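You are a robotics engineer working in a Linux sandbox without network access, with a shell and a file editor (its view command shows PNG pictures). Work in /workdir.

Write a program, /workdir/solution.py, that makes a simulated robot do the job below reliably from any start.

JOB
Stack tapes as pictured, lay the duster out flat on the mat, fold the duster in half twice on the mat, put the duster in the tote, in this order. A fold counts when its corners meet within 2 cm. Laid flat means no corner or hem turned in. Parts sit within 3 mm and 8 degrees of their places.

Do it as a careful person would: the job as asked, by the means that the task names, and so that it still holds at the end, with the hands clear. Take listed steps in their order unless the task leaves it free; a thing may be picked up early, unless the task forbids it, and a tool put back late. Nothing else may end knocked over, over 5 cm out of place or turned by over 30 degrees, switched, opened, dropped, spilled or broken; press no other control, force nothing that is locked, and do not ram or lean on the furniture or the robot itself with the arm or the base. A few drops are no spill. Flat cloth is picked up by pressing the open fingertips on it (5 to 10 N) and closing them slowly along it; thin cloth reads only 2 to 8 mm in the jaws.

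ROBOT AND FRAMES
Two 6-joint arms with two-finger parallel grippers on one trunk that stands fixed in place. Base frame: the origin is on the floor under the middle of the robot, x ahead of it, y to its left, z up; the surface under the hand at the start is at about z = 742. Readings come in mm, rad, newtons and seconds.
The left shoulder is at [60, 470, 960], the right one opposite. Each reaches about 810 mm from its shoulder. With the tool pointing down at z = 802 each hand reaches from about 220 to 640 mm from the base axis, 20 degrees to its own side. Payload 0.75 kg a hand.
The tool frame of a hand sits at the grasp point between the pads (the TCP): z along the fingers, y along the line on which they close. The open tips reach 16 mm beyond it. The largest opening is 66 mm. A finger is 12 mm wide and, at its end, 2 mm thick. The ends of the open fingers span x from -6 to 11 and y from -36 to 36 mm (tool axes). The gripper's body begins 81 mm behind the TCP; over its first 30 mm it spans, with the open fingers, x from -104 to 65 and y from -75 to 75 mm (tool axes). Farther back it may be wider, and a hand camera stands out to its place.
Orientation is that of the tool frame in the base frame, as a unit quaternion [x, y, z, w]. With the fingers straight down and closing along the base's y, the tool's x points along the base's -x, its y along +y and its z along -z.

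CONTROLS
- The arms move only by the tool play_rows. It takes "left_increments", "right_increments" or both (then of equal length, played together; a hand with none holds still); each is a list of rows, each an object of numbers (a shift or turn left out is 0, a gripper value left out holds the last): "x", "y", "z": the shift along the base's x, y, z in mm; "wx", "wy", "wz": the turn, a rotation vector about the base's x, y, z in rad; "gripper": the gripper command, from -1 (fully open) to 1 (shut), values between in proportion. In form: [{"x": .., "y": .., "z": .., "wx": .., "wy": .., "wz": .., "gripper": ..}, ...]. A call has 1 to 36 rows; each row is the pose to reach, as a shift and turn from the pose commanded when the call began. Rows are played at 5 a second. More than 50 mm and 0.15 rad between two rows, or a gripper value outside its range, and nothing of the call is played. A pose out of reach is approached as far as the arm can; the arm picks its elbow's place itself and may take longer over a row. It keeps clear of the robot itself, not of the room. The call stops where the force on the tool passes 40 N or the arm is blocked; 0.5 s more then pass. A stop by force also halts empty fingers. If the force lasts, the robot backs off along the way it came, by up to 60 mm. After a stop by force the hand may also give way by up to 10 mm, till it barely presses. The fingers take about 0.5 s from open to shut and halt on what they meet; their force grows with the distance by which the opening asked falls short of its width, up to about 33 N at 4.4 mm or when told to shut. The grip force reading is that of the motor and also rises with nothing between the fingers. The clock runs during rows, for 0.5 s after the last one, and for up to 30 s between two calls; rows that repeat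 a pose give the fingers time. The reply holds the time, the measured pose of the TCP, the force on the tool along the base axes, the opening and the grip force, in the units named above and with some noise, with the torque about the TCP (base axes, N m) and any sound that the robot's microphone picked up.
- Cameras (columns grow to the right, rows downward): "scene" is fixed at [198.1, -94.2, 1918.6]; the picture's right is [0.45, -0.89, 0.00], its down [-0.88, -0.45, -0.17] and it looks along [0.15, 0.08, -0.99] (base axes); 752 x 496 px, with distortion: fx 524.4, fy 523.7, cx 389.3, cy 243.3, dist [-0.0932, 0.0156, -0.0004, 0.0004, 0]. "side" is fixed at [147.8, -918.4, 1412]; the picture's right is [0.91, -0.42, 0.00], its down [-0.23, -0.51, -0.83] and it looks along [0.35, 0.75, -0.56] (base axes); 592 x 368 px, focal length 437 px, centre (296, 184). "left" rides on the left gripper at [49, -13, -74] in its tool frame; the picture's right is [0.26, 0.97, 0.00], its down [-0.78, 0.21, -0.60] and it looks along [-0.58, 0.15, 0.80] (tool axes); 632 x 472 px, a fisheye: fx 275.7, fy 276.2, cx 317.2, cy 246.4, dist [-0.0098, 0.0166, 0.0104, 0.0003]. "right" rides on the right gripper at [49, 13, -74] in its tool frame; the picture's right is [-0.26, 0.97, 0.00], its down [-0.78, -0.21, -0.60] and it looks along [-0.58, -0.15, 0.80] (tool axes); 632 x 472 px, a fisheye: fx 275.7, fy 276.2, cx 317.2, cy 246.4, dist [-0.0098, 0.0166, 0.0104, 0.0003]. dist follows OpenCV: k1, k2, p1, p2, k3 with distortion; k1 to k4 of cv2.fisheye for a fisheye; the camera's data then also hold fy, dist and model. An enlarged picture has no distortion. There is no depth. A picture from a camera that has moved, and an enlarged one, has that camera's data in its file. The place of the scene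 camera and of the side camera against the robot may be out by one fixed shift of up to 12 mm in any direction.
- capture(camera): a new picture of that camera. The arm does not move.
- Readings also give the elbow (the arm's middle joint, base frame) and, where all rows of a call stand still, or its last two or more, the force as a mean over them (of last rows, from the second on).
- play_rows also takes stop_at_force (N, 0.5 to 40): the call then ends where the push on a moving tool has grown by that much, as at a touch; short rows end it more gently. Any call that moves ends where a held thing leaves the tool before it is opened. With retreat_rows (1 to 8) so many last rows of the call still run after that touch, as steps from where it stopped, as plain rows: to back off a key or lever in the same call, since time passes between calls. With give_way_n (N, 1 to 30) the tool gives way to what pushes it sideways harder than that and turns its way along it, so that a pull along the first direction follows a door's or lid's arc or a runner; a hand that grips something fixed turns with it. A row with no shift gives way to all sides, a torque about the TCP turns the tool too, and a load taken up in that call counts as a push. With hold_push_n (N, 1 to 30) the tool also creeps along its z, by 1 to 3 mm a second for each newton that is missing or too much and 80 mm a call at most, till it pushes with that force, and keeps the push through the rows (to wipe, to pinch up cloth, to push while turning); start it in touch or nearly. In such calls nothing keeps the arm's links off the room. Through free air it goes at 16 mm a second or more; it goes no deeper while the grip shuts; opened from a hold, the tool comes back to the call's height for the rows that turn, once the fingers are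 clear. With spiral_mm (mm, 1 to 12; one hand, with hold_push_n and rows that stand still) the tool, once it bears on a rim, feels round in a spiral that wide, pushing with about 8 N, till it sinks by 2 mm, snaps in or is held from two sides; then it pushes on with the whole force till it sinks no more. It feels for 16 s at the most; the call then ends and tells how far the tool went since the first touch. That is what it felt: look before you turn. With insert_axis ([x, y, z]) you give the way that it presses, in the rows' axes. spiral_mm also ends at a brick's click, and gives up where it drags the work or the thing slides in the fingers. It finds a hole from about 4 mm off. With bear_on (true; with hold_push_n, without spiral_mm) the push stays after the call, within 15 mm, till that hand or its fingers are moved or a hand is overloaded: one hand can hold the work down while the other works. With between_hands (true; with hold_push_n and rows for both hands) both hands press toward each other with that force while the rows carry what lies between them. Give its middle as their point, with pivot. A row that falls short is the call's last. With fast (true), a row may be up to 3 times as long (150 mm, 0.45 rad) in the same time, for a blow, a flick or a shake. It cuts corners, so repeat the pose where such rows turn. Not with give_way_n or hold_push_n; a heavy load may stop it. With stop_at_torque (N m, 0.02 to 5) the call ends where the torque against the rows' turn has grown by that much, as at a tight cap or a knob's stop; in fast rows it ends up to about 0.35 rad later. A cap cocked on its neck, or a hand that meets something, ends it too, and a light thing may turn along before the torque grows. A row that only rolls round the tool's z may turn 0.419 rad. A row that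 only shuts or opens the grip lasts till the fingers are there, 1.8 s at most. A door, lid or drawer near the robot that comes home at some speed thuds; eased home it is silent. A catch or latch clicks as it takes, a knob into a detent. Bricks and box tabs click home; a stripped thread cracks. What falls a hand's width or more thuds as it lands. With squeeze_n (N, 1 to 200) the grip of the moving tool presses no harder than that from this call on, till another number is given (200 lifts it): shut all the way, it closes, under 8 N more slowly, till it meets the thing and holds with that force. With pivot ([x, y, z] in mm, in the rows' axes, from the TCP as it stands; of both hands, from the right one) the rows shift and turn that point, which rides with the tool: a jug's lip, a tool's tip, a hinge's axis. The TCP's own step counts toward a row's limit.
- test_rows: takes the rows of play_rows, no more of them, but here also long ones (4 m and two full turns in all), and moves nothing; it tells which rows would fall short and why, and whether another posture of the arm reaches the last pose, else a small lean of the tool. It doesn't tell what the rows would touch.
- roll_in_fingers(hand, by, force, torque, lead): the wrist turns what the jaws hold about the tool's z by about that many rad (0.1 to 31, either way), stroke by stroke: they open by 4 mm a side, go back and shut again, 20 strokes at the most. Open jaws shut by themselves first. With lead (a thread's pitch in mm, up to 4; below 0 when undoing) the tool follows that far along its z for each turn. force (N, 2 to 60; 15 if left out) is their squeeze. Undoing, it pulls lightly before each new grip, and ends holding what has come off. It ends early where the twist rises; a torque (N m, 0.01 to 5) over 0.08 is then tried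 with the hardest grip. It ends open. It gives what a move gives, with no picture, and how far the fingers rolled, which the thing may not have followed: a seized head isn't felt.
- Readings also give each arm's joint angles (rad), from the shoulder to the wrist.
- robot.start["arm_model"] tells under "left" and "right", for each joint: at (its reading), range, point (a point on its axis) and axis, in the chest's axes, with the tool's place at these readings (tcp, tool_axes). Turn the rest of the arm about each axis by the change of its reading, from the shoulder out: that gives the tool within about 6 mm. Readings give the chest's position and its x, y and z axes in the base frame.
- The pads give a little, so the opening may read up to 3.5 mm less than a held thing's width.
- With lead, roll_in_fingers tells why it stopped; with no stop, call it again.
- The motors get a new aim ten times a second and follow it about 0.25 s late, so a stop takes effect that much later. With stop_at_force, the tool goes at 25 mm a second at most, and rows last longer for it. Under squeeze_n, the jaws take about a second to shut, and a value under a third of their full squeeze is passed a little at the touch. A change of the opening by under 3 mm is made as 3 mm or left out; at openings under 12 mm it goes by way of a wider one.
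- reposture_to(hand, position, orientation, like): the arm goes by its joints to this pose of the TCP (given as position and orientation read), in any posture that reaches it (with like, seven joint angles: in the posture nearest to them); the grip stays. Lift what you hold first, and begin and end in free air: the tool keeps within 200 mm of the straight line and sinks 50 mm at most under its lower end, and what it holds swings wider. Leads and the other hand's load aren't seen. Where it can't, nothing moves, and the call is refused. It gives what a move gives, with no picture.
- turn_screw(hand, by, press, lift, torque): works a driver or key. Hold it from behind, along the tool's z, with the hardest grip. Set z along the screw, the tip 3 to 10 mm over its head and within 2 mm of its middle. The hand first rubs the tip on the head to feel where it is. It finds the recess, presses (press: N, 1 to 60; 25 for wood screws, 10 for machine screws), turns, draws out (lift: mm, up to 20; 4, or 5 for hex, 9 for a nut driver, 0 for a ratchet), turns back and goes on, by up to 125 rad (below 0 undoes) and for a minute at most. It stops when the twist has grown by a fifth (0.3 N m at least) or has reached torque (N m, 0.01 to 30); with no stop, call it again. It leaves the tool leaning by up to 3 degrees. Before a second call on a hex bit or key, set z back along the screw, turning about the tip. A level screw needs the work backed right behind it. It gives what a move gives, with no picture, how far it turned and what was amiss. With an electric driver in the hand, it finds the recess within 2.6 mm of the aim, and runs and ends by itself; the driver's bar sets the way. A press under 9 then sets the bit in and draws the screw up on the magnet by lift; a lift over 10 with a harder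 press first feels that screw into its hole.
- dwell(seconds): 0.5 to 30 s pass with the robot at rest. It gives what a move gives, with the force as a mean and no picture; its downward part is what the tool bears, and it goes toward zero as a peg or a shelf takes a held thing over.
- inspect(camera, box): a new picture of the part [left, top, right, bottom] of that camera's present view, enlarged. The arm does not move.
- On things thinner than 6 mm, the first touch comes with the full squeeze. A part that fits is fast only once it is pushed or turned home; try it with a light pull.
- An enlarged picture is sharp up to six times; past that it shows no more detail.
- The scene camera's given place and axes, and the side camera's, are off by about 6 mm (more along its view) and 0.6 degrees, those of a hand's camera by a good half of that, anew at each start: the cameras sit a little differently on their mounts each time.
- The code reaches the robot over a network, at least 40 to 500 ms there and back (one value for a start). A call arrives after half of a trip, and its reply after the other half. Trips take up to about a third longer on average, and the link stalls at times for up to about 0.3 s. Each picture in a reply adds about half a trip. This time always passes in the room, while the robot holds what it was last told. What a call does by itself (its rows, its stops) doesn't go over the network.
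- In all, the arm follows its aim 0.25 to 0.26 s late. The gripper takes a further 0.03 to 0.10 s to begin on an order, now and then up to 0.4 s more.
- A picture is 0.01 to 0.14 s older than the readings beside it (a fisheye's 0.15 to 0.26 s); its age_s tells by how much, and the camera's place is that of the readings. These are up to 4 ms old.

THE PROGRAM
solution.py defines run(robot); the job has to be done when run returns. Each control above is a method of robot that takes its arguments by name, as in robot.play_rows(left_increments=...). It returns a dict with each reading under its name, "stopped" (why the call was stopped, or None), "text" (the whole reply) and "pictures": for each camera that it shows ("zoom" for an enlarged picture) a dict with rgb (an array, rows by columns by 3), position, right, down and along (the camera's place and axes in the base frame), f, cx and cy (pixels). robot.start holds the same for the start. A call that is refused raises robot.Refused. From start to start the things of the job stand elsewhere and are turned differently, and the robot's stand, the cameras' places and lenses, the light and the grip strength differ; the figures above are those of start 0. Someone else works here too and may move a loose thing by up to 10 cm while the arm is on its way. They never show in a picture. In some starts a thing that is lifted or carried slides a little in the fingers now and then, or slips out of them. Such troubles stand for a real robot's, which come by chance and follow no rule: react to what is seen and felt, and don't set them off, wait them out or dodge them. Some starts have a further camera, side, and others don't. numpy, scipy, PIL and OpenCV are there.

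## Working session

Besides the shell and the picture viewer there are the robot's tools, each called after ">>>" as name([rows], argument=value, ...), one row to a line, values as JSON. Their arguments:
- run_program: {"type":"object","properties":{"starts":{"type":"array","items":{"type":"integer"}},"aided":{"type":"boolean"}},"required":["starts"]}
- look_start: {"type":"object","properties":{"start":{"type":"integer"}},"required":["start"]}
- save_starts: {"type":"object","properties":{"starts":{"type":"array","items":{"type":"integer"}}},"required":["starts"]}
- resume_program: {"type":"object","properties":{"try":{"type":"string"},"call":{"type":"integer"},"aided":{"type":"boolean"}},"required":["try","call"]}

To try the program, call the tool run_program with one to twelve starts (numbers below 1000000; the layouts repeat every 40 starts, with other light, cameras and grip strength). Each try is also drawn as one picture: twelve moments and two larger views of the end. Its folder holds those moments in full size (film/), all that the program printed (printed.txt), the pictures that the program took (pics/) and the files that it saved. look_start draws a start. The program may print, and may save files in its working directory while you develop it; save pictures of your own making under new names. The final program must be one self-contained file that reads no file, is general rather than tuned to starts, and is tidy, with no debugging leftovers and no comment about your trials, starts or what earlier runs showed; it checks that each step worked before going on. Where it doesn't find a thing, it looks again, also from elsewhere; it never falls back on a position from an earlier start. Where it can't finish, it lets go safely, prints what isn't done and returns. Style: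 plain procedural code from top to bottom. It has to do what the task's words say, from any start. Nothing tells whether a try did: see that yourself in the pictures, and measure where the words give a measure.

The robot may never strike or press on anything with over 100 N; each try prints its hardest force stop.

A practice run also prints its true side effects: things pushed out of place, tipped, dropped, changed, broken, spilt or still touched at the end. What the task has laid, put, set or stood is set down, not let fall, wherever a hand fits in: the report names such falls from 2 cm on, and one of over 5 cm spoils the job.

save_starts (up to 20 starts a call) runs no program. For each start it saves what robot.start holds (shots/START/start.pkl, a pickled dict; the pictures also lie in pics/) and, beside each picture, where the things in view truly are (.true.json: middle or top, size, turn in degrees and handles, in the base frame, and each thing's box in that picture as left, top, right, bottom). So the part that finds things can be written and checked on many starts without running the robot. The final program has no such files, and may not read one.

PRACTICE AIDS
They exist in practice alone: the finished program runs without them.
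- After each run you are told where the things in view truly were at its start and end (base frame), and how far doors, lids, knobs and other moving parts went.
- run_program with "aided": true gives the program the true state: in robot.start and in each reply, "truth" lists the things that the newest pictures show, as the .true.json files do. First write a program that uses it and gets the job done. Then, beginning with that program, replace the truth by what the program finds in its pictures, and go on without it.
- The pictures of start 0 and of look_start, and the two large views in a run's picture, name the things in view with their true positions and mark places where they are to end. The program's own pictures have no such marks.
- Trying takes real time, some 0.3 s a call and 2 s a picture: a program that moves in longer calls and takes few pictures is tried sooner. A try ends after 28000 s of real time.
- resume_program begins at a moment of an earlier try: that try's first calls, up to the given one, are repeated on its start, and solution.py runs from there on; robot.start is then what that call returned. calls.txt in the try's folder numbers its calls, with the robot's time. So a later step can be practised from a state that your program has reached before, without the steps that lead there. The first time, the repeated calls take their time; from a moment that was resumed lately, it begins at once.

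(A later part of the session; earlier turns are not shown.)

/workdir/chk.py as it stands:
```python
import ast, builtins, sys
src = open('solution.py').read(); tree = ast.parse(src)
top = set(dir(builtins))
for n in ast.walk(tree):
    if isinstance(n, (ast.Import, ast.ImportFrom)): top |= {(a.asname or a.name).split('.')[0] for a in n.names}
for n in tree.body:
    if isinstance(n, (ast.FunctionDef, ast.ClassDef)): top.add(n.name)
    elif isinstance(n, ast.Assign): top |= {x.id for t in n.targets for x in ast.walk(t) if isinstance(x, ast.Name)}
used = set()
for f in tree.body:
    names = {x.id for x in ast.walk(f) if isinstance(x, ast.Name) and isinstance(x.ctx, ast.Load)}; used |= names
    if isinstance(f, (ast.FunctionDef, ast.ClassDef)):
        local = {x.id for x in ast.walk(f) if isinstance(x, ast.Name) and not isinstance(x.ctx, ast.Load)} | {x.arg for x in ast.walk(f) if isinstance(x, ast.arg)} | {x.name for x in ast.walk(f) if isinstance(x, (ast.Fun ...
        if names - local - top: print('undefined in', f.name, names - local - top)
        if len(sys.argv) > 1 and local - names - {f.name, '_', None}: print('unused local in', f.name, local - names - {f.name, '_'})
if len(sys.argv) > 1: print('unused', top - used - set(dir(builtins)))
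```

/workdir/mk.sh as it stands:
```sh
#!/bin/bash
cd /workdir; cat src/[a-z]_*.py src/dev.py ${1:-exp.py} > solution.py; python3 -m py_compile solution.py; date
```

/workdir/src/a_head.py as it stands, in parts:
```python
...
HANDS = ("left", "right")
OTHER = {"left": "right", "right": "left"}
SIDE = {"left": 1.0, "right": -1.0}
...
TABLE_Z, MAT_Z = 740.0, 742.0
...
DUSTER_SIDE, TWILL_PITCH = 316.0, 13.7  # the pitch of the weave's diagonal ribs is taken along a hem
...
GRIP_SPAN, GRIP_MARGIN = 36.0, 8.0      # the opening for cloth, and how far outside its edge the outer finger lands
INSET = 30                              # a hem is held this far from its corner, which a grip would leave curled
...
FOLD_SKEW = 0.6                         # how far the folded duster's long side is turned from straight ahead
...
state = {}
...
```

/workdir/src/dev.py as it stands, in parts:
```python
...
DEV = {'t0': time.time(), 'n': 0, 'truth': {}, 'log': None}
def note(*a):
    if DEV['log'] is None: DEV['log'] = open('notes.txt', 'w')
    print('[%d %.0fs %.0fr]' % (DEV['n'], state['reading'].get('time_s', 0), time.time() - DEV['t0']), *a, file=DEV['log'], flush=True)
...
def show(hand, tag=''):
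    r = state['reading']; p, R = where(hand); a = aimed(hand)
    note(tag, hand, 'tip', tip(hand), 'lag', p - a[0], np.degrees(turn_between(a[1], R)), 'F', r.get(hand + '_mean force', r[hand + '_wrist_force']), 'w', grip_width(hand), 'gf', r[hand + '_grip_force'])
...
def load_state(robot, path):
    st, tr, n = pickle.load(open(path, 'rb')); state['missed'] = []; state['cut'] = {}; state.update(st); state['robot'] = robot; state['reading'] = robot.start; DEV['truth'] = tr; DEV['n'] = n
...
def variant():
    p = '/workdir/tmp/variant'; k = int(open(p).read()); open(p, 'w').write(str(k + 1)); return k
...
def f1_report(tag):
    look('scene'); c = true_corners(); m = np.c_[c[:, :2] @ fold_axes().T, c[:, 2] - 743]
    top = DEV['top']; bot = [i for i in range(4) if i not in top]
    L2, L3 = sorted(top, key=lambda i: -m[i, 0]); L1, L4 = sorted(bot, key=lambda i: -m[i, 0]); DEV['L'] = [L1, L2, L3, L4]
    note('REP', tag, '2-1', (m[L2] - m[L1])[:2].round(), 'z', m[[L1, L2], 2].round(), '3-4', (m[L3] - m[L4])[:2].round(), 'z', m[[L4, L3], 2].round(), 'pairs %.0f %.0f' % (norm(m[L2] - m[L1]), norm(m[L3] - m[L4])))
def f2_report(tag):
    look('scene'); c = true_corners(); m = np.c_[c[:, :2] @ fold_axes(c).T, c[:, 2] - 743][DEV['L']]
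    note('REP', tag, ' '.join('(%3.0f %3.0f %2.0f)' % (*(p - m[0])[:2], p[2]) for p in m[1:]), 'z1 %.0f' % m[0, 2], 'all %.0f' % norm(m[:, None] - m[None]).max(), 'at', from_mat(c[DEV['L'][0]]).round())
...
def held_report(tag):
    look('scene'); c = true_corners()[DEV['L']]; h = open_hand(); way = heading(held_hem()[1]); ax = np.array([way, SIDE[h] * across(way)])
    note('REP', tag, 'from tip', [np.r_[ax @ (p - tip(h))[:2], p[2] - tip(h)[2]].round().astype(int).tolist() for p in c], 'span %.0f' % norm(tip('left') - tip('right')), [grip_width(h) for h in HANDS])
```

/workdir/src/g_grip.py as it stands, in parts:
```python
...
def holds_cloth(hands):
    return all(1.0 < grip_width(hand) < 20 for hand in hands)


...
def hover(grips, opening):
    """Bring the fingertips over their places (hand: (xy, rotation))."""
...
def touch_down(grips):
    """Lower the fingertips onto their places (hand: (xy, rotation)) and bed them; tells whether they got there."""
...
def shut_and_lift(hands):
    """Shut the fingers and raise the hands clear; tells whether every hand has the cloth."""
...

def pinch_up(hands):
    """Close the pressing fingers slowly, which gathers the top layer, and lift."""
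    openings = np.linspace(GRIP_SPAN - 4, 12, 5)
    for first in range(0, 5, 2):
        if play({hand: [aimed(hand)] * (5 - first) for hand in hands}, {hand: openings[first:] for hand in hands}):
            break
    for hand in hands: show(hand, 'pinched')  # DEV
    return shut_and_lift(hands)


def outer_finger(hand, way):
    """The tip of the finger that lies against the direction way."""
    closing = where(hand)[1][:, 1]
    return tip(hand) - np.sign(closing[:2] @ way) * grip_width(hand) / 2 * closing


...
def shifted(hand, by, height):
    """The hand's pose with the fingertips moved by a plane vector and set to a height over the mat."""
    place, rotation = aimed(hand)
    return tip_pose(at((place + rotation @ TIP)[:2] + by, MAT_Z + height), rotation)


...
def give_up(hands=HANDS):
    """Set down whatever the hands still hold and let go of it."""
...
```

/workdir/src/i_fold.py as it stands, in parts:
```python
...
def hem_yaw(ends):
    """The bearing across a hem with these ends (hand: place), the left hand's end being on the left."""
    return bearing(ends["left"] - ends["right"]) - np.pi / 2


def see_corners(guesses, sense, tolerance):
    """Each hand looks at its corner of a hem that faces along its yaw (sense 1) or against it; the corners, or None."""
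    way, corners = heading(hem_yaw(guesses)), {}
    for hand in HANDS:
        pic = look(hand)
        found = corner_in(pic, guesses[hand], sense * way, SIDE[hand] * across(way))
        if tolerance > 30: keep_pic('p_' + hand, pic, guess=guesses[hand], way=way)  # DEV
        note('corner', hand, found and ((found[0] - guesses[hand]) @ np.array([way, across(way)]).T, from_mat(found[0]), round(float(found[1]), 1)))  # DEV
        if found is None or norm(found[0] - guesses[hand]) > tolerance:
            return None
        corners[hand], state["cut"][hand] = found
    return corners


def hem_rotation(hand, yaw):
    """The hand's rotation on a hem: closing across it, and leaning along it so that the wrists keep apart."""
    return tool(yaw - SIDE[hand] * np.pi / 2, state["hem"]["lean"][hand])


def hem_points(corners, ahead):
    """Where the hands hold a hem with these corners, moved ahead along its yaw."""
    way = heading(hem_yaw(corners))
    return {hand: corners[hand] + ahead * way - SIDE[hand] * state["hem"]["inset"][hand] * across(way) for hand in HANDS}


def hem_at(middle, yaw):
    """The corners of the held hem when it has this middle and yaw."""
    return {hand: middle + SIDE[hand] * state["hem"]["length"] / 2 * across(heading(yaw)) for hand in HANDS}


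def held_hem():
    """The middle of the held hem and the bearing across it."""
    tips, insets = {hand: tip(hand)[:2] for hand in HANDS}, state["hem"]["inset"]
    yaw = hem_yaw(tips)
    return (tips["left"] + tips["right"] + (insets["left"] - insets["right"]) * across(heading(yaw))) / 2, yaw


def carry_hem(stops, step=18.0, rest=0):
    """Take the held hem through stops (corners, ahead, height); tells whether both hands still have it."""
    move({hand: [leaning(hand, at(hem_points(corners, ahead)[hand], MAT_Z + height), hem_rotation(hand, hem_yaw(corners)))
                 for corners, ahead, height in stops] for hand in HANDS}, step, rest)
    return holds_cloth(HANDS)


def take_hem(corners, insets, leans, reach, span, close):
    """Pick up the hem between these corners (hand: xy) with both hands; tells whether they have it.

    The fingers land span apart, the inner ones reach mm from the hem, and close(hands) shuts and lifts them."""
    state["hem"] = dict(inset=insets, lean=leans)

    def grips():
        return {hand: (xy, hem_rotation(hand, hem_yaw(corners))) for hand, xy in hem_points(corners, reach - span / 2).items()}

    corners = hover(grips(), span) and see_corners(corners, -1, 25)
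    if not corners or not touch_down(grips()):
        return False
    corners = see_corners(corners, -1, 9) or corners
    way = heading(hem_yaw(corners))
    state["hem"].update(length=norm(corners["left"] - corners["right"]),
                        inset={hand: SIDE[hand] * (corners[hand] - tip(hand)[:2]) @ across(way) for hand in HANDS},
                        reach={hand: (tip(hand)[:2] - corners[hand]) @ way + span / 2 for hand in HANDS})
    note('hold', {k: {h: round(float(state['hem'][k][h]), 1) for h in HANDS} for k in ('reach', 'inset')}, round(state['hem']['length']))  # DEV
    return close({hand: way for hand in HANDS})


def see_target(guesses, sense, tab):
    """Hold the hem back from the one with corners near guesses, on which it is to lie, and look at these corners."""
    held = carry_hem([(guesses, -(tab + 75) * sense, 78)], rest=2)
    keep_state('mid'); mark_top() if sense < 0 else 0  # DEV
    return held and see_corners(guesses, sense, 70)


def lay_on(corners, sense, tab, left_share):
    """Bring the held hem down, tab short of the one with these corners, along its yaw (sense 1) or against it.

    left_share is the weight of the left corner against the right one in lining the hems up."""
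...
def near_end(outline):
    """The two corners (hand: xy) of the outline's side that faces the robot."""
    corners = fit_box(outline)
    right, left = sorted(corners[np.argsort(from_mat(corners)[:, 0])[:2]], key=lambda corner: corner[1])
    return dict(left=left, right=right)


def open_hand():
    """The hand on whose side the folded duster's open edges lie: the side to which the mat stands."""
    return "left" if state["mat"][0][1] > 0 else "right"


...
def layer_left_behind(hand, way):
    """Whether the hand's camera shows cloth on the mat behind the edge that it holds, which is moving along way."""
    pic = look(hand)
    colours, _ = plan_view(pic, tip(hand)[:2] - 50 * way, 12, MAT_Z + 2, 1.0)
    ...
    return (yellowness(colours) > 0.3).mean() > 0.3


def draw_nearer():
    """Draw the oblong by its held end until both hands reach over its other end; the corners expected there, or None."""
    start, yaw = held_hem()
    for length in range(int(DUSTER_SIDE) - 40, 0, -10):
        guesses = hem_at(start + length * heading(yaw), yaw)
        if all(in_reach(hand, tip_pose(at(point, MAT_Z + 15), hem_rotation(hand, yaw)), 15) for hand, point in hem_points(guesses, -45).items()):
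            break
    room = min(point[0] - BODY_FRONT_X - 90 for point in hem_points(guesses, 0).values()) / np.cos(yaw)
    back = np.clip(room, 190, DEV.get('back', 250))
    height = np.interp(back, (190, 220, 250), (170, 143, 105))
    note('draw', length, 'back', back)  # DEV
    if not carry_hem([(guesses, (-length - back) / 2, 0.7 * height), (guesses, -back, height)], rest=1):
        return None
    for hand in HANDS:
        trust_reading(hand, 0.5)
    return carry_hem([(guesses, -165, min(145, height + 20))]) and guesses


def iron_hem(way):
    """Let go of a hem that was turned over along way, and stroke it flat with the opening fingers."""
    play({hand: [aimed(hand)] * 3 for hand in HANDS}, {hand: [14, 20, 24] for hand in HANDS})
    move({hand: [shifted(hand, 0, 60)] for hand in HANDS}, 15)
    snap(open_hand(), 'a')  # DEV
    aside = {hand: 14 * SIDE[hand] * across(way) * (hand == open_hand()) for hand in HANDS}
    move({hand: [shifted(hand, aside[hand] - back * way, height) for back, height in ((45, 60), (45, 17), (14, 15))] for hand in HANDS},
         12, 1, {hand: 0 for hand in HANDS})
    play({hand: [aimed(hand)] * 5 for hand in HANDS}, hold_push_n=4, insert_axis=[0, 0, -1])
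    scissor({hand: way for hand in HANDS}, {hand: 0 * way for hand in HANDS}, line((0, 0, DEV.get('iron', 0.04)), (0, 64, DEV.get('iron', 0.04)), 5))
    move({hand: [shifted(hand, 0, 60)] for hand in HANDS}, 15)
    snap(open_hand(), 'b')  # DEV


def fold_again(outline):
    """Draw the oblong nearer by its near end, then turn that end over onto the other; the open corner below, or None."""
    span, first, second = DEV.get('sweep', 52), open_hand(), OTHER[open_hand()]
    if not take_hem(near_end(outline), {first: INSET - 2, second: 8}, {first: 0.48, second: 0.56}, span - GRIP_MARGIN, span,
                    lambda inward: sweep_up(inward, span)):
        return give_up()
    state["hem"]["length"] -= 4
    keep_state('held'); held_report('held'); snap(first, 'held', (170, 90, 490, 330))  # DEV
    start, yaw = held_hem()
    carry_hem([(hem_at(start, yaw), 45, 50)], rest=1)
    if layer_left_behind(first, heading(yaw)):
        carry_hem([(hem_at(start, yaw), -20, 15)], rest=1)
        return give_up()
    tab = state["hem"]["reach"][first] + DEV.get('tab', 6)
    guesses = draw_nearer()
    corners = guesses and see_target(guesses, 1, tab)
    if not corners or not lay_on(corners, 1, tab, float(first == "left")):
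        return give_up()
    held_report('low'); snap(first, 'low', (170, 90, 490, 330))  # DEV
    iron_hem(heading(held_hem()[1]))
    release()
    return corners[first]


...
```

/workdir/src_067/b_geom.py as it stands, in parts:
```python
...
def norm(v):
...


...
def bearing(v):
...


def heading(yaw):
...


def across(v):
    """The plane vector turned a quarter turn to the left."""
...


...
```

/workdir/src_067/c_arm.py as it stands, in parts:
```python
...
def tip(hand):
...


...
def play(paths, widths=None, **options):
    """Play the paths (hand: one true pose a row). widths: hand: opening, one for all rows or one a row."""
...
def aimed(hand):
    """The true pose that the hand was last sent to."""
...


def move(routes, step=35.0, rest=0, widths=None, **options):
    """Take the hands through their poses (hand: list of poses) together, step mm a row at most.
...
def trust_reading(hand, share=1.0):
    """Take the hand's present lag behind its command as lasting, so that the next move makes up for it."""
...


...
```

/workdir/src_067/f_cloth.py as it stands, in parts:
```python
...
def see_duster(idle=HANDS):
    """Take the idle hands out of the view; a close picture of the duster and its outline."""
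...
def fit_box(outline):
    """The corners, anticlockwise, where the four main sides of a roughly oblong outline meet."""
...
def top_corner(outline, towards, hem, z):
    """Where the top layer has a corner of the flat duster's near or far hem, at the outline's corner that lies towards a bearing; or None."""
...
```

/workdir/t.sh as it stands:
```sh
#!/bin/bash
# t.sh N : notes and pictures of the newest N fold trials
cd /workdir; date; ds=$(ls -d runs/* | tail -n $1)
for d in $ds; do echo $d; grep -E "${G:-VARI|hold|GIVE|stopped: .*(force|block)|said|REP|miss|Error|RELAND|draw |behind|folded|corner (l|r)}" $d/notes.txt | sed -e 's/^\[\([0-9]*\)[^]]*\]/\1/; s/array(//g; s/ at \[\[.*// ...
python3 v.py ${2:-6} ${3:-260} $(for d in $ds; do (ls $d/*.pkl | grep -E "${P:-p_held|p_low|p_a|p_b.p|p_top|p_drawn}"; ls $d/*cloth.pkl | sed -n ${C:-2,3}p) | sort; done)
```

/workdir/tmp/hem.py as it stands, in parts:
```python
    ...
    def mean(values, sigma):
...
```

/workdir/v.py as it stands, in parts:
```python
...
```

>>> resume_program(try="067_start3", call=271, aided=true)

```text
start 3: the program ran to its end; ended at 509 s after 29 calls; force stops 0; side effects: none; picture: runs/077_start3/film.png
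truly, at the start (base frame, mm): black tape roll middle [424.0, 278.0, 749.0], turned 124.0 degrees; red tape roll middle [339.0, 471.0, 749.0], turned -166.0 degrees; green tape roll middle [475.0, 504.0, 749.0], turned 110.0 degrees; yellow tape roll middle [316.0, 306.0, 749.0], turned 169.0 degrees; duster middle [578.0, 340.0, 758.0], its own corners [[629.0, 381.0, 741.0], [667.0, 300.0, 755.0], [513.0, 340.0, 741.0], [504.0, 439.0, 741.0]], 25% lying open; mat top [468.0, 32.0, 742.0], turned -90.0 degrees; tote top [513.0, -303.0, 744.0], turned -90.0 degrees; tote middle [468.0, -303.0, 782.0], turned -90.0 degrees
truly, at the end (base frame, mm): black tape roll middle [351.0, -304.0, 753.0], turned 63.0 degrees; red tape roll middle [353.0, -302.0, 772.0], turned 105.0 degrees; green tape roll middle [353.0, -303.0, 791.0], turned 16.0 degrees; yellow tape roll middle [352.0, -304.0, 810.0], turned 111.0 degrees; duster middle [468.0, 22.0, 744.0], its own corners [[313.0, 179.0, 745.0], [330.0, -130.0, 743.0], [619.0, -137.0, 743.0], [630.0, 171.0, 745.0]], 96% lying open; mat top [468.0, 32.0, 742.0], turned -90.0 degrees; tote top [513.0, -303.0, 744.0], turned -90.0 degrees; tote middle [468.0, -303.0, 782.0], turned -90.0 degrees
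```

>>> resume_program(try="067_start2", call=268, aided=true)

```text
start 2: the program ran to its end; ended at 716 s after 138 calls; force stops 0; side effects: none; picture: runs/078_start2/film.png
truly, at the start (base frame, mm): black tape roll middle [446.0, 163.0, 749.0], turned -5.0 degrees; red tape roll middle [398.0, 360.0, 749.0], turned 92.0 degrees; green tape roll middle [351.0, 205.0, 749.0], turned -76.0 degrees; yellow tape roll middle [299.0, 311.0, 749.0], turned -169.0 degrees; duster middle [623.0, 318.0, 759.0], its own corners [[687.0, 338.0, 741.0], [683.0, 247.0, 748.0], [525.0, 345.0, 743.0], [560.0, 402.0, 744.0]], 22% lying open; mat top [468.0, -68.0, 742.0], turned -90.0 degrees; tote top [513.0, -403.0, 744.0], turned -90.0 degrees
truly, at the end (base frame, mm): black tape roll middle [352.0, -404.0, 753.0], turned -71.0 degrees; red tape roll middle [353.0, -403.0, 772.0], turned 4.0 degrees; green tape roll middle [353.0, -403.0, 791.0], turned -140.0 degrees; yellow tape roll middle [352.0, -403.0, 810.0], turned 120.0 degrees; duster middle [498.0, -404.0, 751.0], its own corners [[578.0, -465.0, 749.0], [576.0, -475.0, 756.0], [564.0, -483.0, 755.0], [574.0, -463.0, 745.0]], 25% lying open; mat top [468.0, -68.0, 742.0], turned -90.0 degrees; tote top [513.0, -403.0, 744.0], turned -90.0 degrees; tote middle [468.0, -403.0, 782.0], turned -90.0 degrees; wire hank middle [345.0, -881.0, 753.0], turned 90.0 degrees; wire hank middle [433.0, -924.0, 753.0], turned 90.0 degrees
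```

```bash
cd /workdir && ./t.sh 2
```

```text
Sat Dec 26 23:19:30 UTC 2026
runs/077_start3
271 VARI (3, 271, {})
279 corner left ([1., 2.]), [-150.9,  155.8]), 5.0)
280 corner right ([1.4, 1. ]), [-150.9, -161.3]), 4.5)
289 corner left ([0.9, 0. ]), [-149.9,  155.8]), 13.8)
290 corner right ([ 1. , -0.2]), [-149.9, -161.5]), 3.1)
290 hold {'reach': {'left': 46.7, 'right': 47.9}, 'inset': {'left': 20.4, 'right': 20.0}} 317
294 GIVE UP {'left': 0.0, 'right': 2.3}
runs/078_start2
268 VARI (2, 268, {})
276 corner left ([-2.6, -0.2]), [-169.8,  167.8]), 12.5)
277 corner right ([-2.7,  0.7]), [-145.4, -144.8]), 2.0)
285 corner left ([ 8.3, -1.4]), [-161.4,  167.1]), 9.6)
286 corner right ([ 0.5, -0.1]), [-144.8, -144.9]), 1.6)
286 hold {'reach': {'left': 41.3, 'right': 47.5}, 'inset': {'left': 17.9, 'right': 20.7}} 312
294 corner left ([-21.3,   1.7]), [-168.4,  -12.4]), 3.2)
295 corner right ([-22.5,   7.8]), [  88.4, -189.9]), 3.9)
316 REP F1 2-1 [ 3. -3.] z [0. 2.] 3-4 [ 3. -2.] z [3. 4.] pairs 5 4
316 folded? open 0.499 sides [311.8 160.9 317.5 155.2] gaps [2.5 3.  2.8 1.5] stray 4.6
317 miss left [3.7 8.2]
318 miss right [6.4 3.8]
320 corner left ([1.1, 1.2]), [-78.3, 119. ]), 2.5)
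321 corner right ([ 0.8, -1.4]), [-168.2,  -10.7]), 3.5)
329 corner left ([2.8, 1.8]), [-74.9, 118.9]), 4.1)
330 corner right ([ 1.7, -0.3]), [-167. ,  -11.9]), 4.6)
330 hold {'reach': {'left': 45.0, 'right': 45.2}, 'inset': {'left': 8.5, 'right': 34.6}} 160
339 REP held from tip [[248, 53, -33], [248, 48, -31], [-8, 24, 6], [-9, 29, -1]] span 121 [4.7, 3.1]
342 behind 0.12
342 draw 16 back 190.0
346 corner left ([ 0.1, 34.7]), [24.4, 89.6]), 3.2)
347 corner right ([ 2.1, 33.4]), [-49.7, -49.2]), 8.1)
351 REP low from tip [[48, 33, -16], [51, 27, -14], [-4, 25, 8], [-5, 29, 0]] span 112 [4.7, 3.1]
371 REP F2 (  3  -6  2) (  9  -5 12) ( -4   4  9) z1 0 all 16 at [-51. -46.]
395 REP hung (  8  -1 42) ( 29  -3 45) ( 34  10 62) z1 41 all 41 at [ 141. -377.]
399 REP landed (  5   2  6) (  2  12 13) (-11  20 12) z1 2 all 25 at [ 105. -395.]
405 REP END (  4   2  6) (  2  12 13) (-10  20 12) z1 2 all 24 at [ 106. -395.]
```

View /workdir/tmp/m.png

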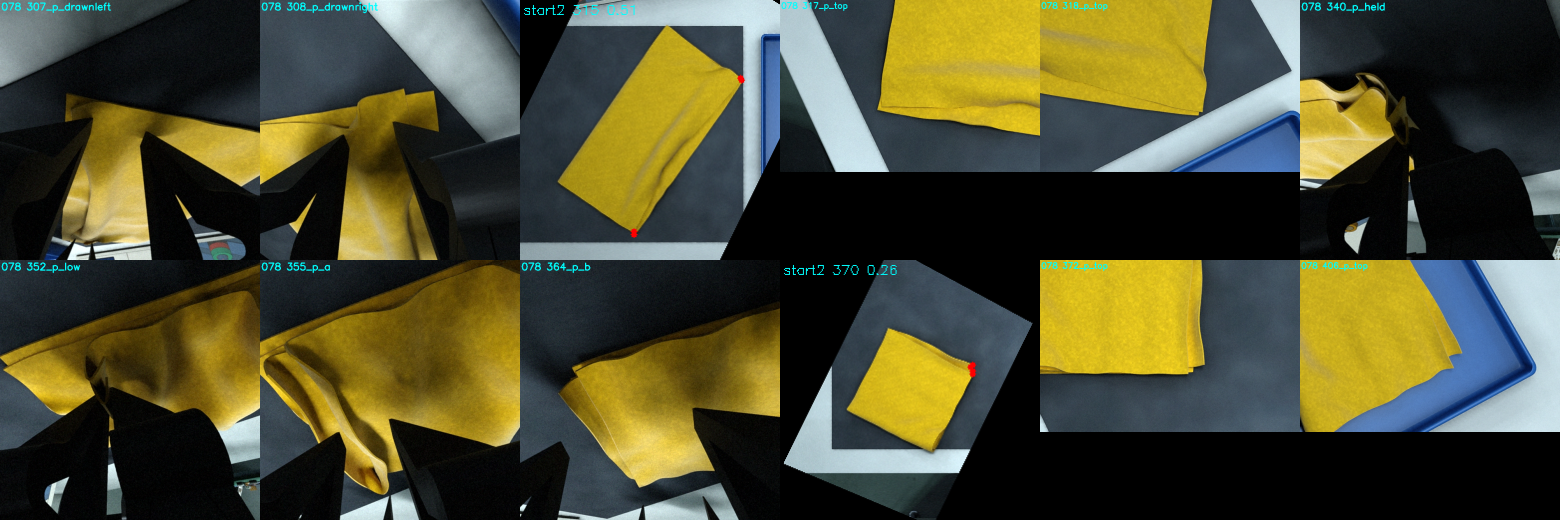

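```bash
cd /workdir && sed -n '/near/,$p' runs/077_start3/notes.txt | cut -c1-230 | head -14; grep -E "bed|pinched" runs/076_start3/notes.txt runs/078_start2/notes.txt | head -9 | cut -c17-230; grep -h "pinched" runs/067_*/notes.txt | wc -l; grep -h "GIVE" runs/067_*/notes.txt | wc -l
```

```text
[283 475s 10r] near [-1.3  1.1  3.8] left tip [350.7 169.3 745.8] lag [-1.3  1.1  2.8] [ 0.1 -0.1 -0. ] F [-2.6, 3.5, 9.5] w 38.0 gf 0.6
[283 475s 10r] near [ 0.7 -0.1  3.2] right tip [ 353.  -109.   745.2] lag [ 0.7 -0.1  2.3] [ 0.2 -0.1 -0.3] F [-0.1, -0.5, 10.9] w 37.6 gf 0.1
[286 480s 15r] bed {'left': ([3.2, -3.1, 0.2], 746.71, 746.81), 'right': ([3.5, -3.0, -0.0], 746.34, 746.14)}
[289 482s 20r] corner left (array([0.9, 0. ]), array([-149.9,  155.8]), 13.8)
[290 482s 21r] corner right (array([ 1. , -0.2]), array([-149.9, -161.5]), 3.1)
[290 482s 21r] hold {'reach': {'left': 46.7, 'right': 47.9}, 'inset': {'left': 20.4, 'right': 20.0}} 317
[291 482s 24r] stopped: stopped in row 4 (left hand): the held thing left the tool; the commanded pose is now the measured one
[292 492s 31r] pinched left tip [348.3 165.9 746.3] lag [ 0.6 -0.1  0.5] [-0.1 -0.1  0. ] F [0.03, 0.87, 1.23] w 12.0 gf 0.1
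[292 492s 31r] pinched right tip [ 354.1 -107.7  745.5] lag [0.4 0.1 0.5] [ 0.  -0.   0.2] F [-0.88, -1.34, 0.28] w 12.3 gf 0.1
[294 495s 36r] lifted left tip [345.3 168.8 780.8] lag [0. 0. 0.] [-0. -0. -0.] F [-0.3, -0.3, -5.2] w 0.0 gf 26.0
[294 495s 36r] lifted right tip [ 350.5 -112.3  779.5] lag [0. 0. 0.] [ 0. -0.  0.] F [0.2, 0.4, -4.8] w 2.3 gf 33.3
[294 495s 36r] GIVE UP {'left': 0.0, 'right': 2.3}
notes.txt:[286 481s 18r] bed {'left': ([3.5, -3.3, -0.5], 746.93, 746.51), 'right': ([3.1, -3.2, 0.7], 745.86, 746.36)}
notes.txt:[290 485s 25r] pinched left tip [353.5 166.6 745.9] lag [ 2.3 -0.3 -0. ] [-0.3 -0.7 -0.6] F [0.98, -0.35, 3.86] w 12.0 gf 1.3
notes.txt:[290 485s 25r] pinched right tip [ 353.3 -108.9  745.1] lag [ 0.8  0.4 -0.3] [ 0.3  0.2 -0.4] F [-1.71, -2.65, 8.8] w 12.2 gf 2.2
notes.txt:[330 547s 111r] bed {'left': ([3.7, -3.8, 1.6], 747.81, 749.34), 'right': ([4.0, -2.5, -1.6], 749.44, 747.32)}
notes.txt:[381 623s 229r] bed {'right': ([3.1, -3.3, -2.5], 748.14, 745.62)}
notes.txt:[383 625s 234r] bed {'right': ([0.6, -5.7, -2.3], 746.85, 747.09)}
notes.txt:[283 509s 384r] bed {'left': ([3.2, -3.0, -0.3], 746.26, 746.03), 'right': ([3.6, -3.2, -0.1], 746.66, 746.49)}
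notes.txt:[287 513s 393r] pinched left tip [331.9  80.1 745.1] lag [-0.7 -1.8 -0.3] [-0.2 -0.3 -0.6] F [-1.1, 1.75, 6.23] w 10.8 gf 1.5
notes.txt:[287 513s 393r] pinched right tip [ 351.3 -190.4  745.7] lag [-2.2  1.1  0.1] [-0.2  0.5  0.6] F [-3.57, -2.06, 11.82] w 11.3 gf 3.9
374
39
```

```bash
cd /workdir && python3 - <<'EOF'
p='src/g_grip.py'; s=open(p).read()
old=s[s.index('def pinch_up('):s.index('def outer_finger(')]
new='''def pinch_up(hands):
    """Close the pressing fingers slowly, which gathers the top layer, and lift."""
    for _ in range(4):
        start = max(map(grip_width, hands)) - 4
        openings = np.linspace(max(start, 12), 12, max(1, round((start - 7) / 5)))
        if play({hand: [aimed(hand)] * len(openings) for hand in hands}, {hand: openings for hand in hands}):
            break
        play({hand: [aimed(hand)] * 4 for hand in hands}, hold_push_n=7, insert_axis=[0, 0, -1])
    for hand in hands: show(hand, 'pinched')  # DEV
    return shut_and_lift(hands)


'''
s=s.replace(old,new); open(p,'w').write(s)
p='src/i_fold.py'; s=open(p).read()
s=s.replace('''def see_corners(guesses, sense, tolerance):''','''def see_corners(guesses, sense, tolerance, hands=HANDS):''').replace('''    way, corners = heading(hem_yaw(guesses)), {}
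    for hand in HANDS:''','''    way, corners = heading(hem_yaw(guesses)), dict(guesses)
    for hand in hands:''')
old=s[s.index('def take_hem('):s.index('def see_target(')]
new='''def take_hem(corners, insets, leans, reach, span, close):
    """Pick up the hem between these corners (hand: xy) with both hands; tells whether they have it.

    The fingers land span apart, the inner ones reach mm from the hem, and close(inward) shuts and lifts them."""
    hem = state["hem"] = dict(inset=dict(insets), lean=leans, reach={})
    empty = HANDS

    def grips():
        return {hand: (hem_points(corners, reach - span / 2)[hand], hem_rotation(hand, hem_yaw(corners))) for hand in empty}

    for _ in range(3):
        corners = hover(grips(), span) and see_corners(corners, -1, 25, empty)
        if not corners or not touch_down(grips()):
            return False
        corners = see_corners(corners, -1, 7, empty) or corners
        way = heading(hem_yaw(corners))
        hem.setdefault("length", norm(corners["left"] - corners["right"]))
        for hand in empty:
            hem["inset"][hand] = SIDE[hand] * (corners[hand] - tip(hand)[:2]) @ across(way)
            hem["reach"][hand] = (tip(hand)[:2] - corners[hand]) @ way + span / 2
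        note('hold', {k: {h: round(float(state['hem'][k][h]), 1) for h in HANDS} for k in ('reach', 'inset')}, round(state['hem']['length']))  # DEV
        close({hand: way for hand in empty})
        empty = [hand for hand in HANDS if not holds_cloth([hand])]
        if not empty:
            return True
        if len(empty) == 1:
            move({OTHER[empty[0]]: [shifted(OTHER[empty[0]], 0, 12)]}, 12)
    return False


'''
s=s.replace(old,new)
s=s.replace('''def draw_nearer():
    """Draw the oblong by its held end until both hands reach over its other end; the corners expected there, or None."""
    start, yaw = held_hem()
    for length in range(int(DUSTER_SIDE) - 40, 0, -10):''','''def draw_nearer(start, yaw):
    """Draw the oblong by its end, which lay at start, until both hands reach over its other end; the corners expected there, or None."""
    for length in range(int(DUSTER_SIDE), 0, -10):''')
s=s.replace('''    start, yaw = held_hem()
    carry_hem([(hem_at(start, yaw), 45, 50)], rest=1)
    if layer_left_behind(first, heading(yaw)):
        carry_hem([(hem_at(start, yaw), -20, 15)], rest=1)
        return give_up()''','''    start = (ends["left"] + ends["right"]) / 2
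    yaw = bearing(fit_box(outline).mean(0) - start)
    carry_hem([(hem_at(start, yaw), 85, 50)], rest=1)
    if layer_left_behind(first, heading(yaw)):
        carry_hem([(hem_at(start, yaw), 20, 15)], rest=1)
        return give_up()''')
s=s.replace("guesses = draw_nearer()","guesses = draw_nearer(start, yaw)")
s=s.replace('''    span, first, second = DEV.get('sweep', 52), open_hand(), OTHER[open_hand()]
    if not take_hem(near_end(outline), {first''','''    span, first, second, ends = DEV.get('sweep', 52), open_hand(), OTHER[open_hand()], near_end(outline)
    if not take_hem(ends, {first''')
s=s.replace("(guesses, (-length - back) / 2, 0.7 * height)","(guesses, (60 - length - back) / 2, 0.7 * height)")
open(p,'w').write(s)
EOF
echo 0 > tmp/variant; ./mk.sh; python3 chk.py
```

```text
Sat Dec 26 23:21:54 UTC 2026
```

>>> resume_program(try="067_start3", call=271, aided=true)

```text
start 3: the program ran to its end; ended at 663 s after 139 calls; force stops 0; side effects: none; picture: runs/079_start3/film.png
truly, at the start (base frame, mm): black tape roll middle [424.0, 278.0, 749.0], turned 124.0 degrees; red tape roll middle [339.0, 471.0, 749.0], turned -166.0 degrees; green tape roll middle [475.0, 504.0, 749.0], turned 110.0 degrees; yellow tape roll middle [316.0, 306.0, 749.0], turned 169.0 degrees; duster middle [578.0, 340.0, 758.0], its own corners [[629.0, 381.0, 741.0], [667.0, 300.0, 755.0], [513.0, 340.0, 741.0], [504.0, 439.0, 741.0]], 25% lying open; mat top [468.0, 32.0, 742.0], turned -90.0 degrees; tote top [513.0, -303.0, 744.0], turned -90.0 degrees; tote middle [468.0, -303.0, 782.0], turned -90.0 degrees
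truly, at the end (base frame, mm): black tape roll middle [351.0, -304.0, 753.0], turned 63.0 degrees; red tape roll middle [353.0, -302.0, 772.0], turned 105.0 degrees; green tape roll middle [353.0, -303.0, 791.0], turned 16.0 degrees; yellow tape roll middle [352.0, -304.0, 810.0], turned 111.0 degrees; duster middle [500.0, -303.0, 753.0], its own corners [[583.0, -237.0, 754.0], [578.0, -238.0, 755.0], [556.0, -233.0, 753.0], [569.0, -228.0, 745.0]], 25% lying open; mat top [468.0, 32.0, 742.0], turned -90.0 degrees; tote top [513.0, -303.0, 744.0], turned -90.0 degrees; wire hank middle [345.0, -781.0, 753.0], turned 90.0 degrees; wire hank middle [433.0, -824.0, 753.0], turned 90.0 degrees; wire hank middle [331.0, -868.0, 753.0], turned 90.0 degrees; tote middle [468.0, -303.0, 782.0], turned -90.0 degrees; wire hank middle [438.0, -923.0, 753.0], turned 90.0 degrees
```

```bash
cd /workdir && G="VARI|hold|GIVE|stopped|pinched|said|REP|miss|Error|RELAND|draw |behind|folded|corner (l|r)" ./t.sh 1
```

```text
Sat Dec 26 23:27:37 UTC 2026
runs/079_start3
271 VARI (3, 271, {})
279 corner left ([1., 2.]), [-150.9,  155.8]), 5.0)
280 corner right ([1.4, 1. ]), [-150.9, -161.3]), 4.5)
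289 corner left ([1., 0.]), [-149.8,  155.8]), 16.7)
290 corner right ([ 1. , -0.5]), [-149.9, -161.8]), 3.7)
290 hold {'reach': {'left': 46.8, 'right': 47.9}, 'inset': {'left': 20.6, 'right': 20.3}} 318
291 pinched left tip [351.4 165.8 745.8] lag [-0.5 -1.7 -0. ] [-0.2 -0.3  0.2] F [-0.69, 0.69, 7.42] w 12.2 gf 0.0
291 pinched right tip [ 352.7 -107.6  745. ] lag [-0.5  1.5 -0. ] [0.1 0.1 0.2] F [-2.89, -3.64, 11.02] w 11.0 gf 0.0
298 corner left ([-1.3,  1.1]), [110.3, 178.6]), 7.0)
299 corner right ([-7.9, 12. ]), [-151.7,    8. ]), 4.3)
320 REP F1 2-1 [ 7. -4.] z [0. 2.] 3-4 [ 2. -8.] z [7. 6.] pairs 8 8
320 folded? open 0.506 sides [159.6 311.5 160.6 325.4] gaps [ 4.2  4.5  0.4 10.5] stray 7.1
321 miss left [6.6 2.8]
322 miss right [ 7.4 -3.4]
324 corner left ([ 0.3, -0.9]), [-152.3,    6.9]), 5.1)
325 corner right ([1.4, 7.8]), [ -67.3, -117.7]), 4.6)
333 corner left ([ 0.7, -0.7]), [-151.4,    6.8]), 6.2)
334 corner right ([ 1.6, -0.6]), [ -65.5, -117.3]), 19.1)
334 hold {'reach': {'left': 42.1, 'right': 48.4}, 'inset': {'left': 32.6, 'right': 9.2}} 151
343 REP held from tip [[253, 36, -31], [254, 35, -27], [-4, 14, 9], [-3, 20, 5]] span 118 [3.8, 2.9]
346 behind 0.00
346 draw 116 back 209.81179825339856
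350 corner left ([ 11.6, -26.6]), [-28.9,  51.4]), 8.6)
351 corner right ([  2.5, -37.5]), [ 51.7, -84.5]), 4.4)
355 REP low from tip [[42, 34, -16], [45, 31, -10], [0, 15, 9], [-1, 20, 4]] span 102 [3.8, 2.9]
375 REP F2 (  9  -4  0) ( 10 -12  5) (-16   1  6) z1 0 all 29 at [-33.  48.]
388 stopped: stopped in row 3 (right hand): the held thing left the tool; the commanded pose is now the measured one
392 stopped: stopped in row 2 (right hand): the held thing left the tool; the commanded pose is now the measured one
399 REP hung ( 10  -9 24) ( 25  -7 42) ( 19  -2 68) z1 35 all 45 at [ 118. -256.]
403 REP landed ( 13  -9 11) (  8  -9 12) (-14  -5 11) z1 2 all 27 at [ 101. -260.]
409 REP END ( 14  -9 11) (  9 -10 12) (-13  -5 10) z1 2 all 27 at [ 101. -260.]
```

View /workdir/tmp/m.png

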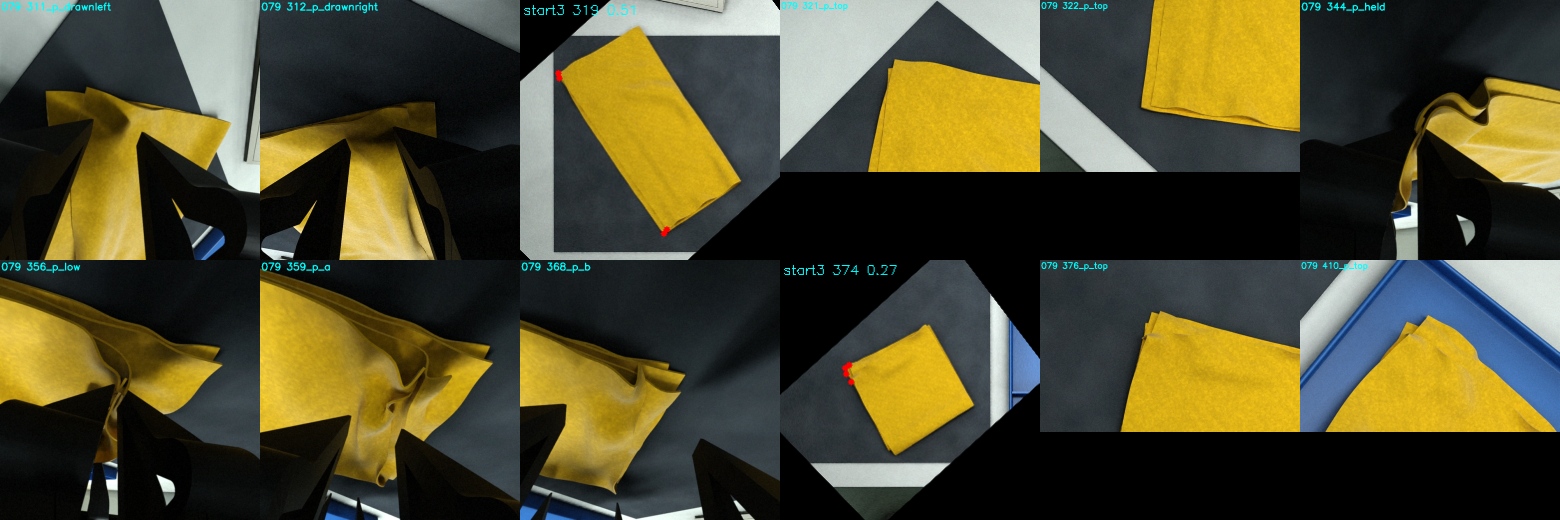

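```bash
cd /workdir && python3 - <<'EOF'
p='src/i_fold.py'; s=open(p).read()
s=s.replace('''    if not take_hem(ends, {first: INSET - 2, second: 8}, {first: 0.48, second: 0.56}, span - GRIP_MARGIN, span,''','''    inset = DEV.get('inset2', 28); lean = 0.52 + (inset - 28) * 0.0055
    if not take_hem(ends, {first: inset, second: 8}, {first: lean - 0.04, second: lean + 0.04}, span - GRIP_MARGIN, span,''')
s=s.replace('''    state["hem"]["length"] -= 4
''','')
s=s.replace('''        hem.setdefault("length", norm(corners["left"] - corners["right"]))
''','''        hem.setdefault("span", norm(tip("left") - tip("right")))
''').replace("round(state['hem']['length']))  # DEV","round(state['hem']['span']))  # DEV")
s=s.replace('''        if not empty:
            return True
''','''        if not empty:
            hem["length"] = hem["span"] + sum(hem["inset"].values())
            return True
''')
s=s.replace("aside = {hand: 14 * SIDE","aside = {hand: DEV.get('aside', 14) * SIDE")
s=s.replace('''    for hand in HANDS:
        trust_reading(hand, 0.5)
    return carry_hem([(guesses, -165''','''    held_report('drawn')  # DEV
    for hand in HANDS:
        trust_reading(hand, 0.5)
    return carry_hem([(guesses, -165''')
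open(p,'w').write(s)
EOF
cat > exp.py <<'EOF'
def labels(run, tag):
    import re, ast
    DEV['top'] = None
@guarded
def run(robot):
    V = [dict(inset2=10, aside=0), dict(inset2=28, aside=0), dict(inset2=42, aside=10), dict(inset2=28, aside=24), dict(inset2=20, aside=10, sweep=36), dict(inset2=28, aside=10, sweep=64)][variant()]; DEV.update(V)
    load_state(robot, '/workdir/runs/079_start3/319_state.pkl'); note('VARI', V); DEV['top'] = [0, 1]
    o = see_duster()[1]; f1_report('F1')
    below = fold_again(o)
    o = see_duster()[1]; f2_report('F2'); top_corner(o, SIDE[open_hand()] * (FOLD_SKEW + np.pi / 4), 'far', MAT_Z + 9)
EOF
ls runs/079_start3/*state.pkl; grep "down" runs/079_start3/notes.txt | cut -c1-200; echo 0 > tmp/variant; ./mk.sh; python3 chk.py
```

```text
runs/079_start3/273_state.pkl
runs/079_start3/319_state.pkl
runs/079_start3/374_state.pkl
runs/079_start3/408_state.pkl
[302 511s 71r] down [[158, 115, 746], [-108, -53, 745], [-149, 7, 752], [105, 176, 749]] spread 325
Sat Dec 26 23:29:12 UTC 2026
```

>>> resume_program(try="079_start3", call=319, aided=true)

```text
start 3: the program ran to its end; ended at 616 s after 59 calls; force stops 0; side effects: none; picture: runs/080_start3/film.png
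truly, at the start (base frame, mm): black tape roll middle [424.0, 278.0, 749.0], turned 124.0 degrees; red tape roll middle [339.0, 471.0, 749.0], turned -166.0 degrees; green tape roll middle [475.0, 504.0, 749.0], turned 110.0 degrees; yellow tape roll middle [316.0, 306.0, 749.0], turned 169.0 degrees; duster middle [578.0, 340.0, 758.0], its own corners [[629.0, 381.0, 741.0], [667.0, 300.0, 755.0], [513.0, 340.0, 741.0], [504.0, 439.0, 741.0]], 25% lying open; mat top [468.0, 32.0, 742.0], turned -90.0 degrees; tote top [513.0, -303.0, 744.0], turned -90.0 degrees; tote middle [468.0, -303.0, 782.0], turned -90.0 degrees
truly, at the end (base frame, mm): black tape roll middle [351.0, -304.0, 753.0], turned 63.0 degrees; red tape roll middle [353.0, -302.0, 772.0], turned 105.0 degrees; green tape roll middle [353.0, -303.0, 791.0], turned 16.0 degrees; yellow tape roll middle [352.0, -304.0, 810.0], turned 111.0 degrees; duster middle [403.0, -13.0, 747.0], its own corners [[423.0, 92.0, 745.0], [426.0, 85.0, 755.0], [420.0, 88.0, 754.0], [419.0, 92.0, 743.0]], 26% lying open; mat top [468.0, 32.0, 742.0], turned -90.0 degrees; tote top [513.0, -303.0, 744.0], turned -90.0 degrees; wire hank middle [345.0, -781.0, 753.0], turned 90.0 degrees; wire hank middle [433.0, -824.0, 753.0], turned 90.0 degrees; wire hank middle [331.0, -868.0, 753.0], turned 90.0 degrees; tote middle [468.0, -303.0, 782.0], turned -90.0 degrees; wire hank middle [438.0, -923.0, 753.0], turned 90.0 degrees
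```

```bash
cd /workdir && G="VARI|hold|GIVE|said|REP|Error|draw |behind|corner (l|r)" C=2 ./t.sh 1; head -3 runs/080*/notes.txt | cut -c1-200;  tail -n 3 runs/079_start3/calls.txt | cut -c1-150
```

```text
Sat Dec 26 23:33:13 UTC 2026
runs/080_start3
319 VARI {'inset2': 10, 'aside': 0}
322 REP F1 2-1 [ 7. -4.] z [0. 2.] 3-4 [ 2. -8.] z [7. 6.] pairs 8 8
324 corner left ([ 0.5, -0.6]), [-152.4,    6.7]), 5.6)
325 corner right ([1.5, 6.6]), [ -66.4, -118.5]), 4.6)
334 corner left ([0.7, 0.5]), [-152. ,    7.5]), 6.6)
335 corner right ([ 1. , -3.3]), [ -63.7, -120.6]), 13.5)
335 hold {'reach': {'left': 42.4, 'right': 47.7}, 'inset': {'left': 14.5, 'right': 12.6}} 129
344 REP held from tip [[271, 1, -31], [273, 0, -27], [-2, 2, 6], [-2, 8, 10]] span 131 [4.0, 3.8]
347 behind 0.00
347 draw 116 back 194.62726891546765
349 REP drawn from tip [[192, -4, -159], [194, -7, -155], [-2, 2, 5], [-1, 8, 9]] span 129 [4.0, 3.8]
352 corner left ([  7.2, -12.4]), [-43.1,  64.3]), 7.9)
353 corner right ([  7.1, -15.2]), [ 45.6, -67.2]), 4.2)
357 REP low from tip [[43, 16, -16], [47, 12, -9], [-1, 2, 6], [0, 8, 9]] span 127 [4.0, 3.8]
377 REP F2 (  3  -2  2) (  2 -10 12) ( -1  -4 11) z1 0 all 16 at [-49.  60.]
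[319 537s 94r] VARI {'inset2': 10, 'aside': 0}
[321 537s 96r] cloth open 0.51 0.51 [[116, 180, 745], [-144, 1, 749], [-150, 6, 750], [108, 179, 743]]
[322 537s 97r] REP F1 2-1 [ 7. -4.] z [0. 2.] 3-4 [ 2. -8.] z [7. 6.] pairs 8 8
408 662.8 s inspect
409 663.0 s capture
410 663.3 s inspect
```

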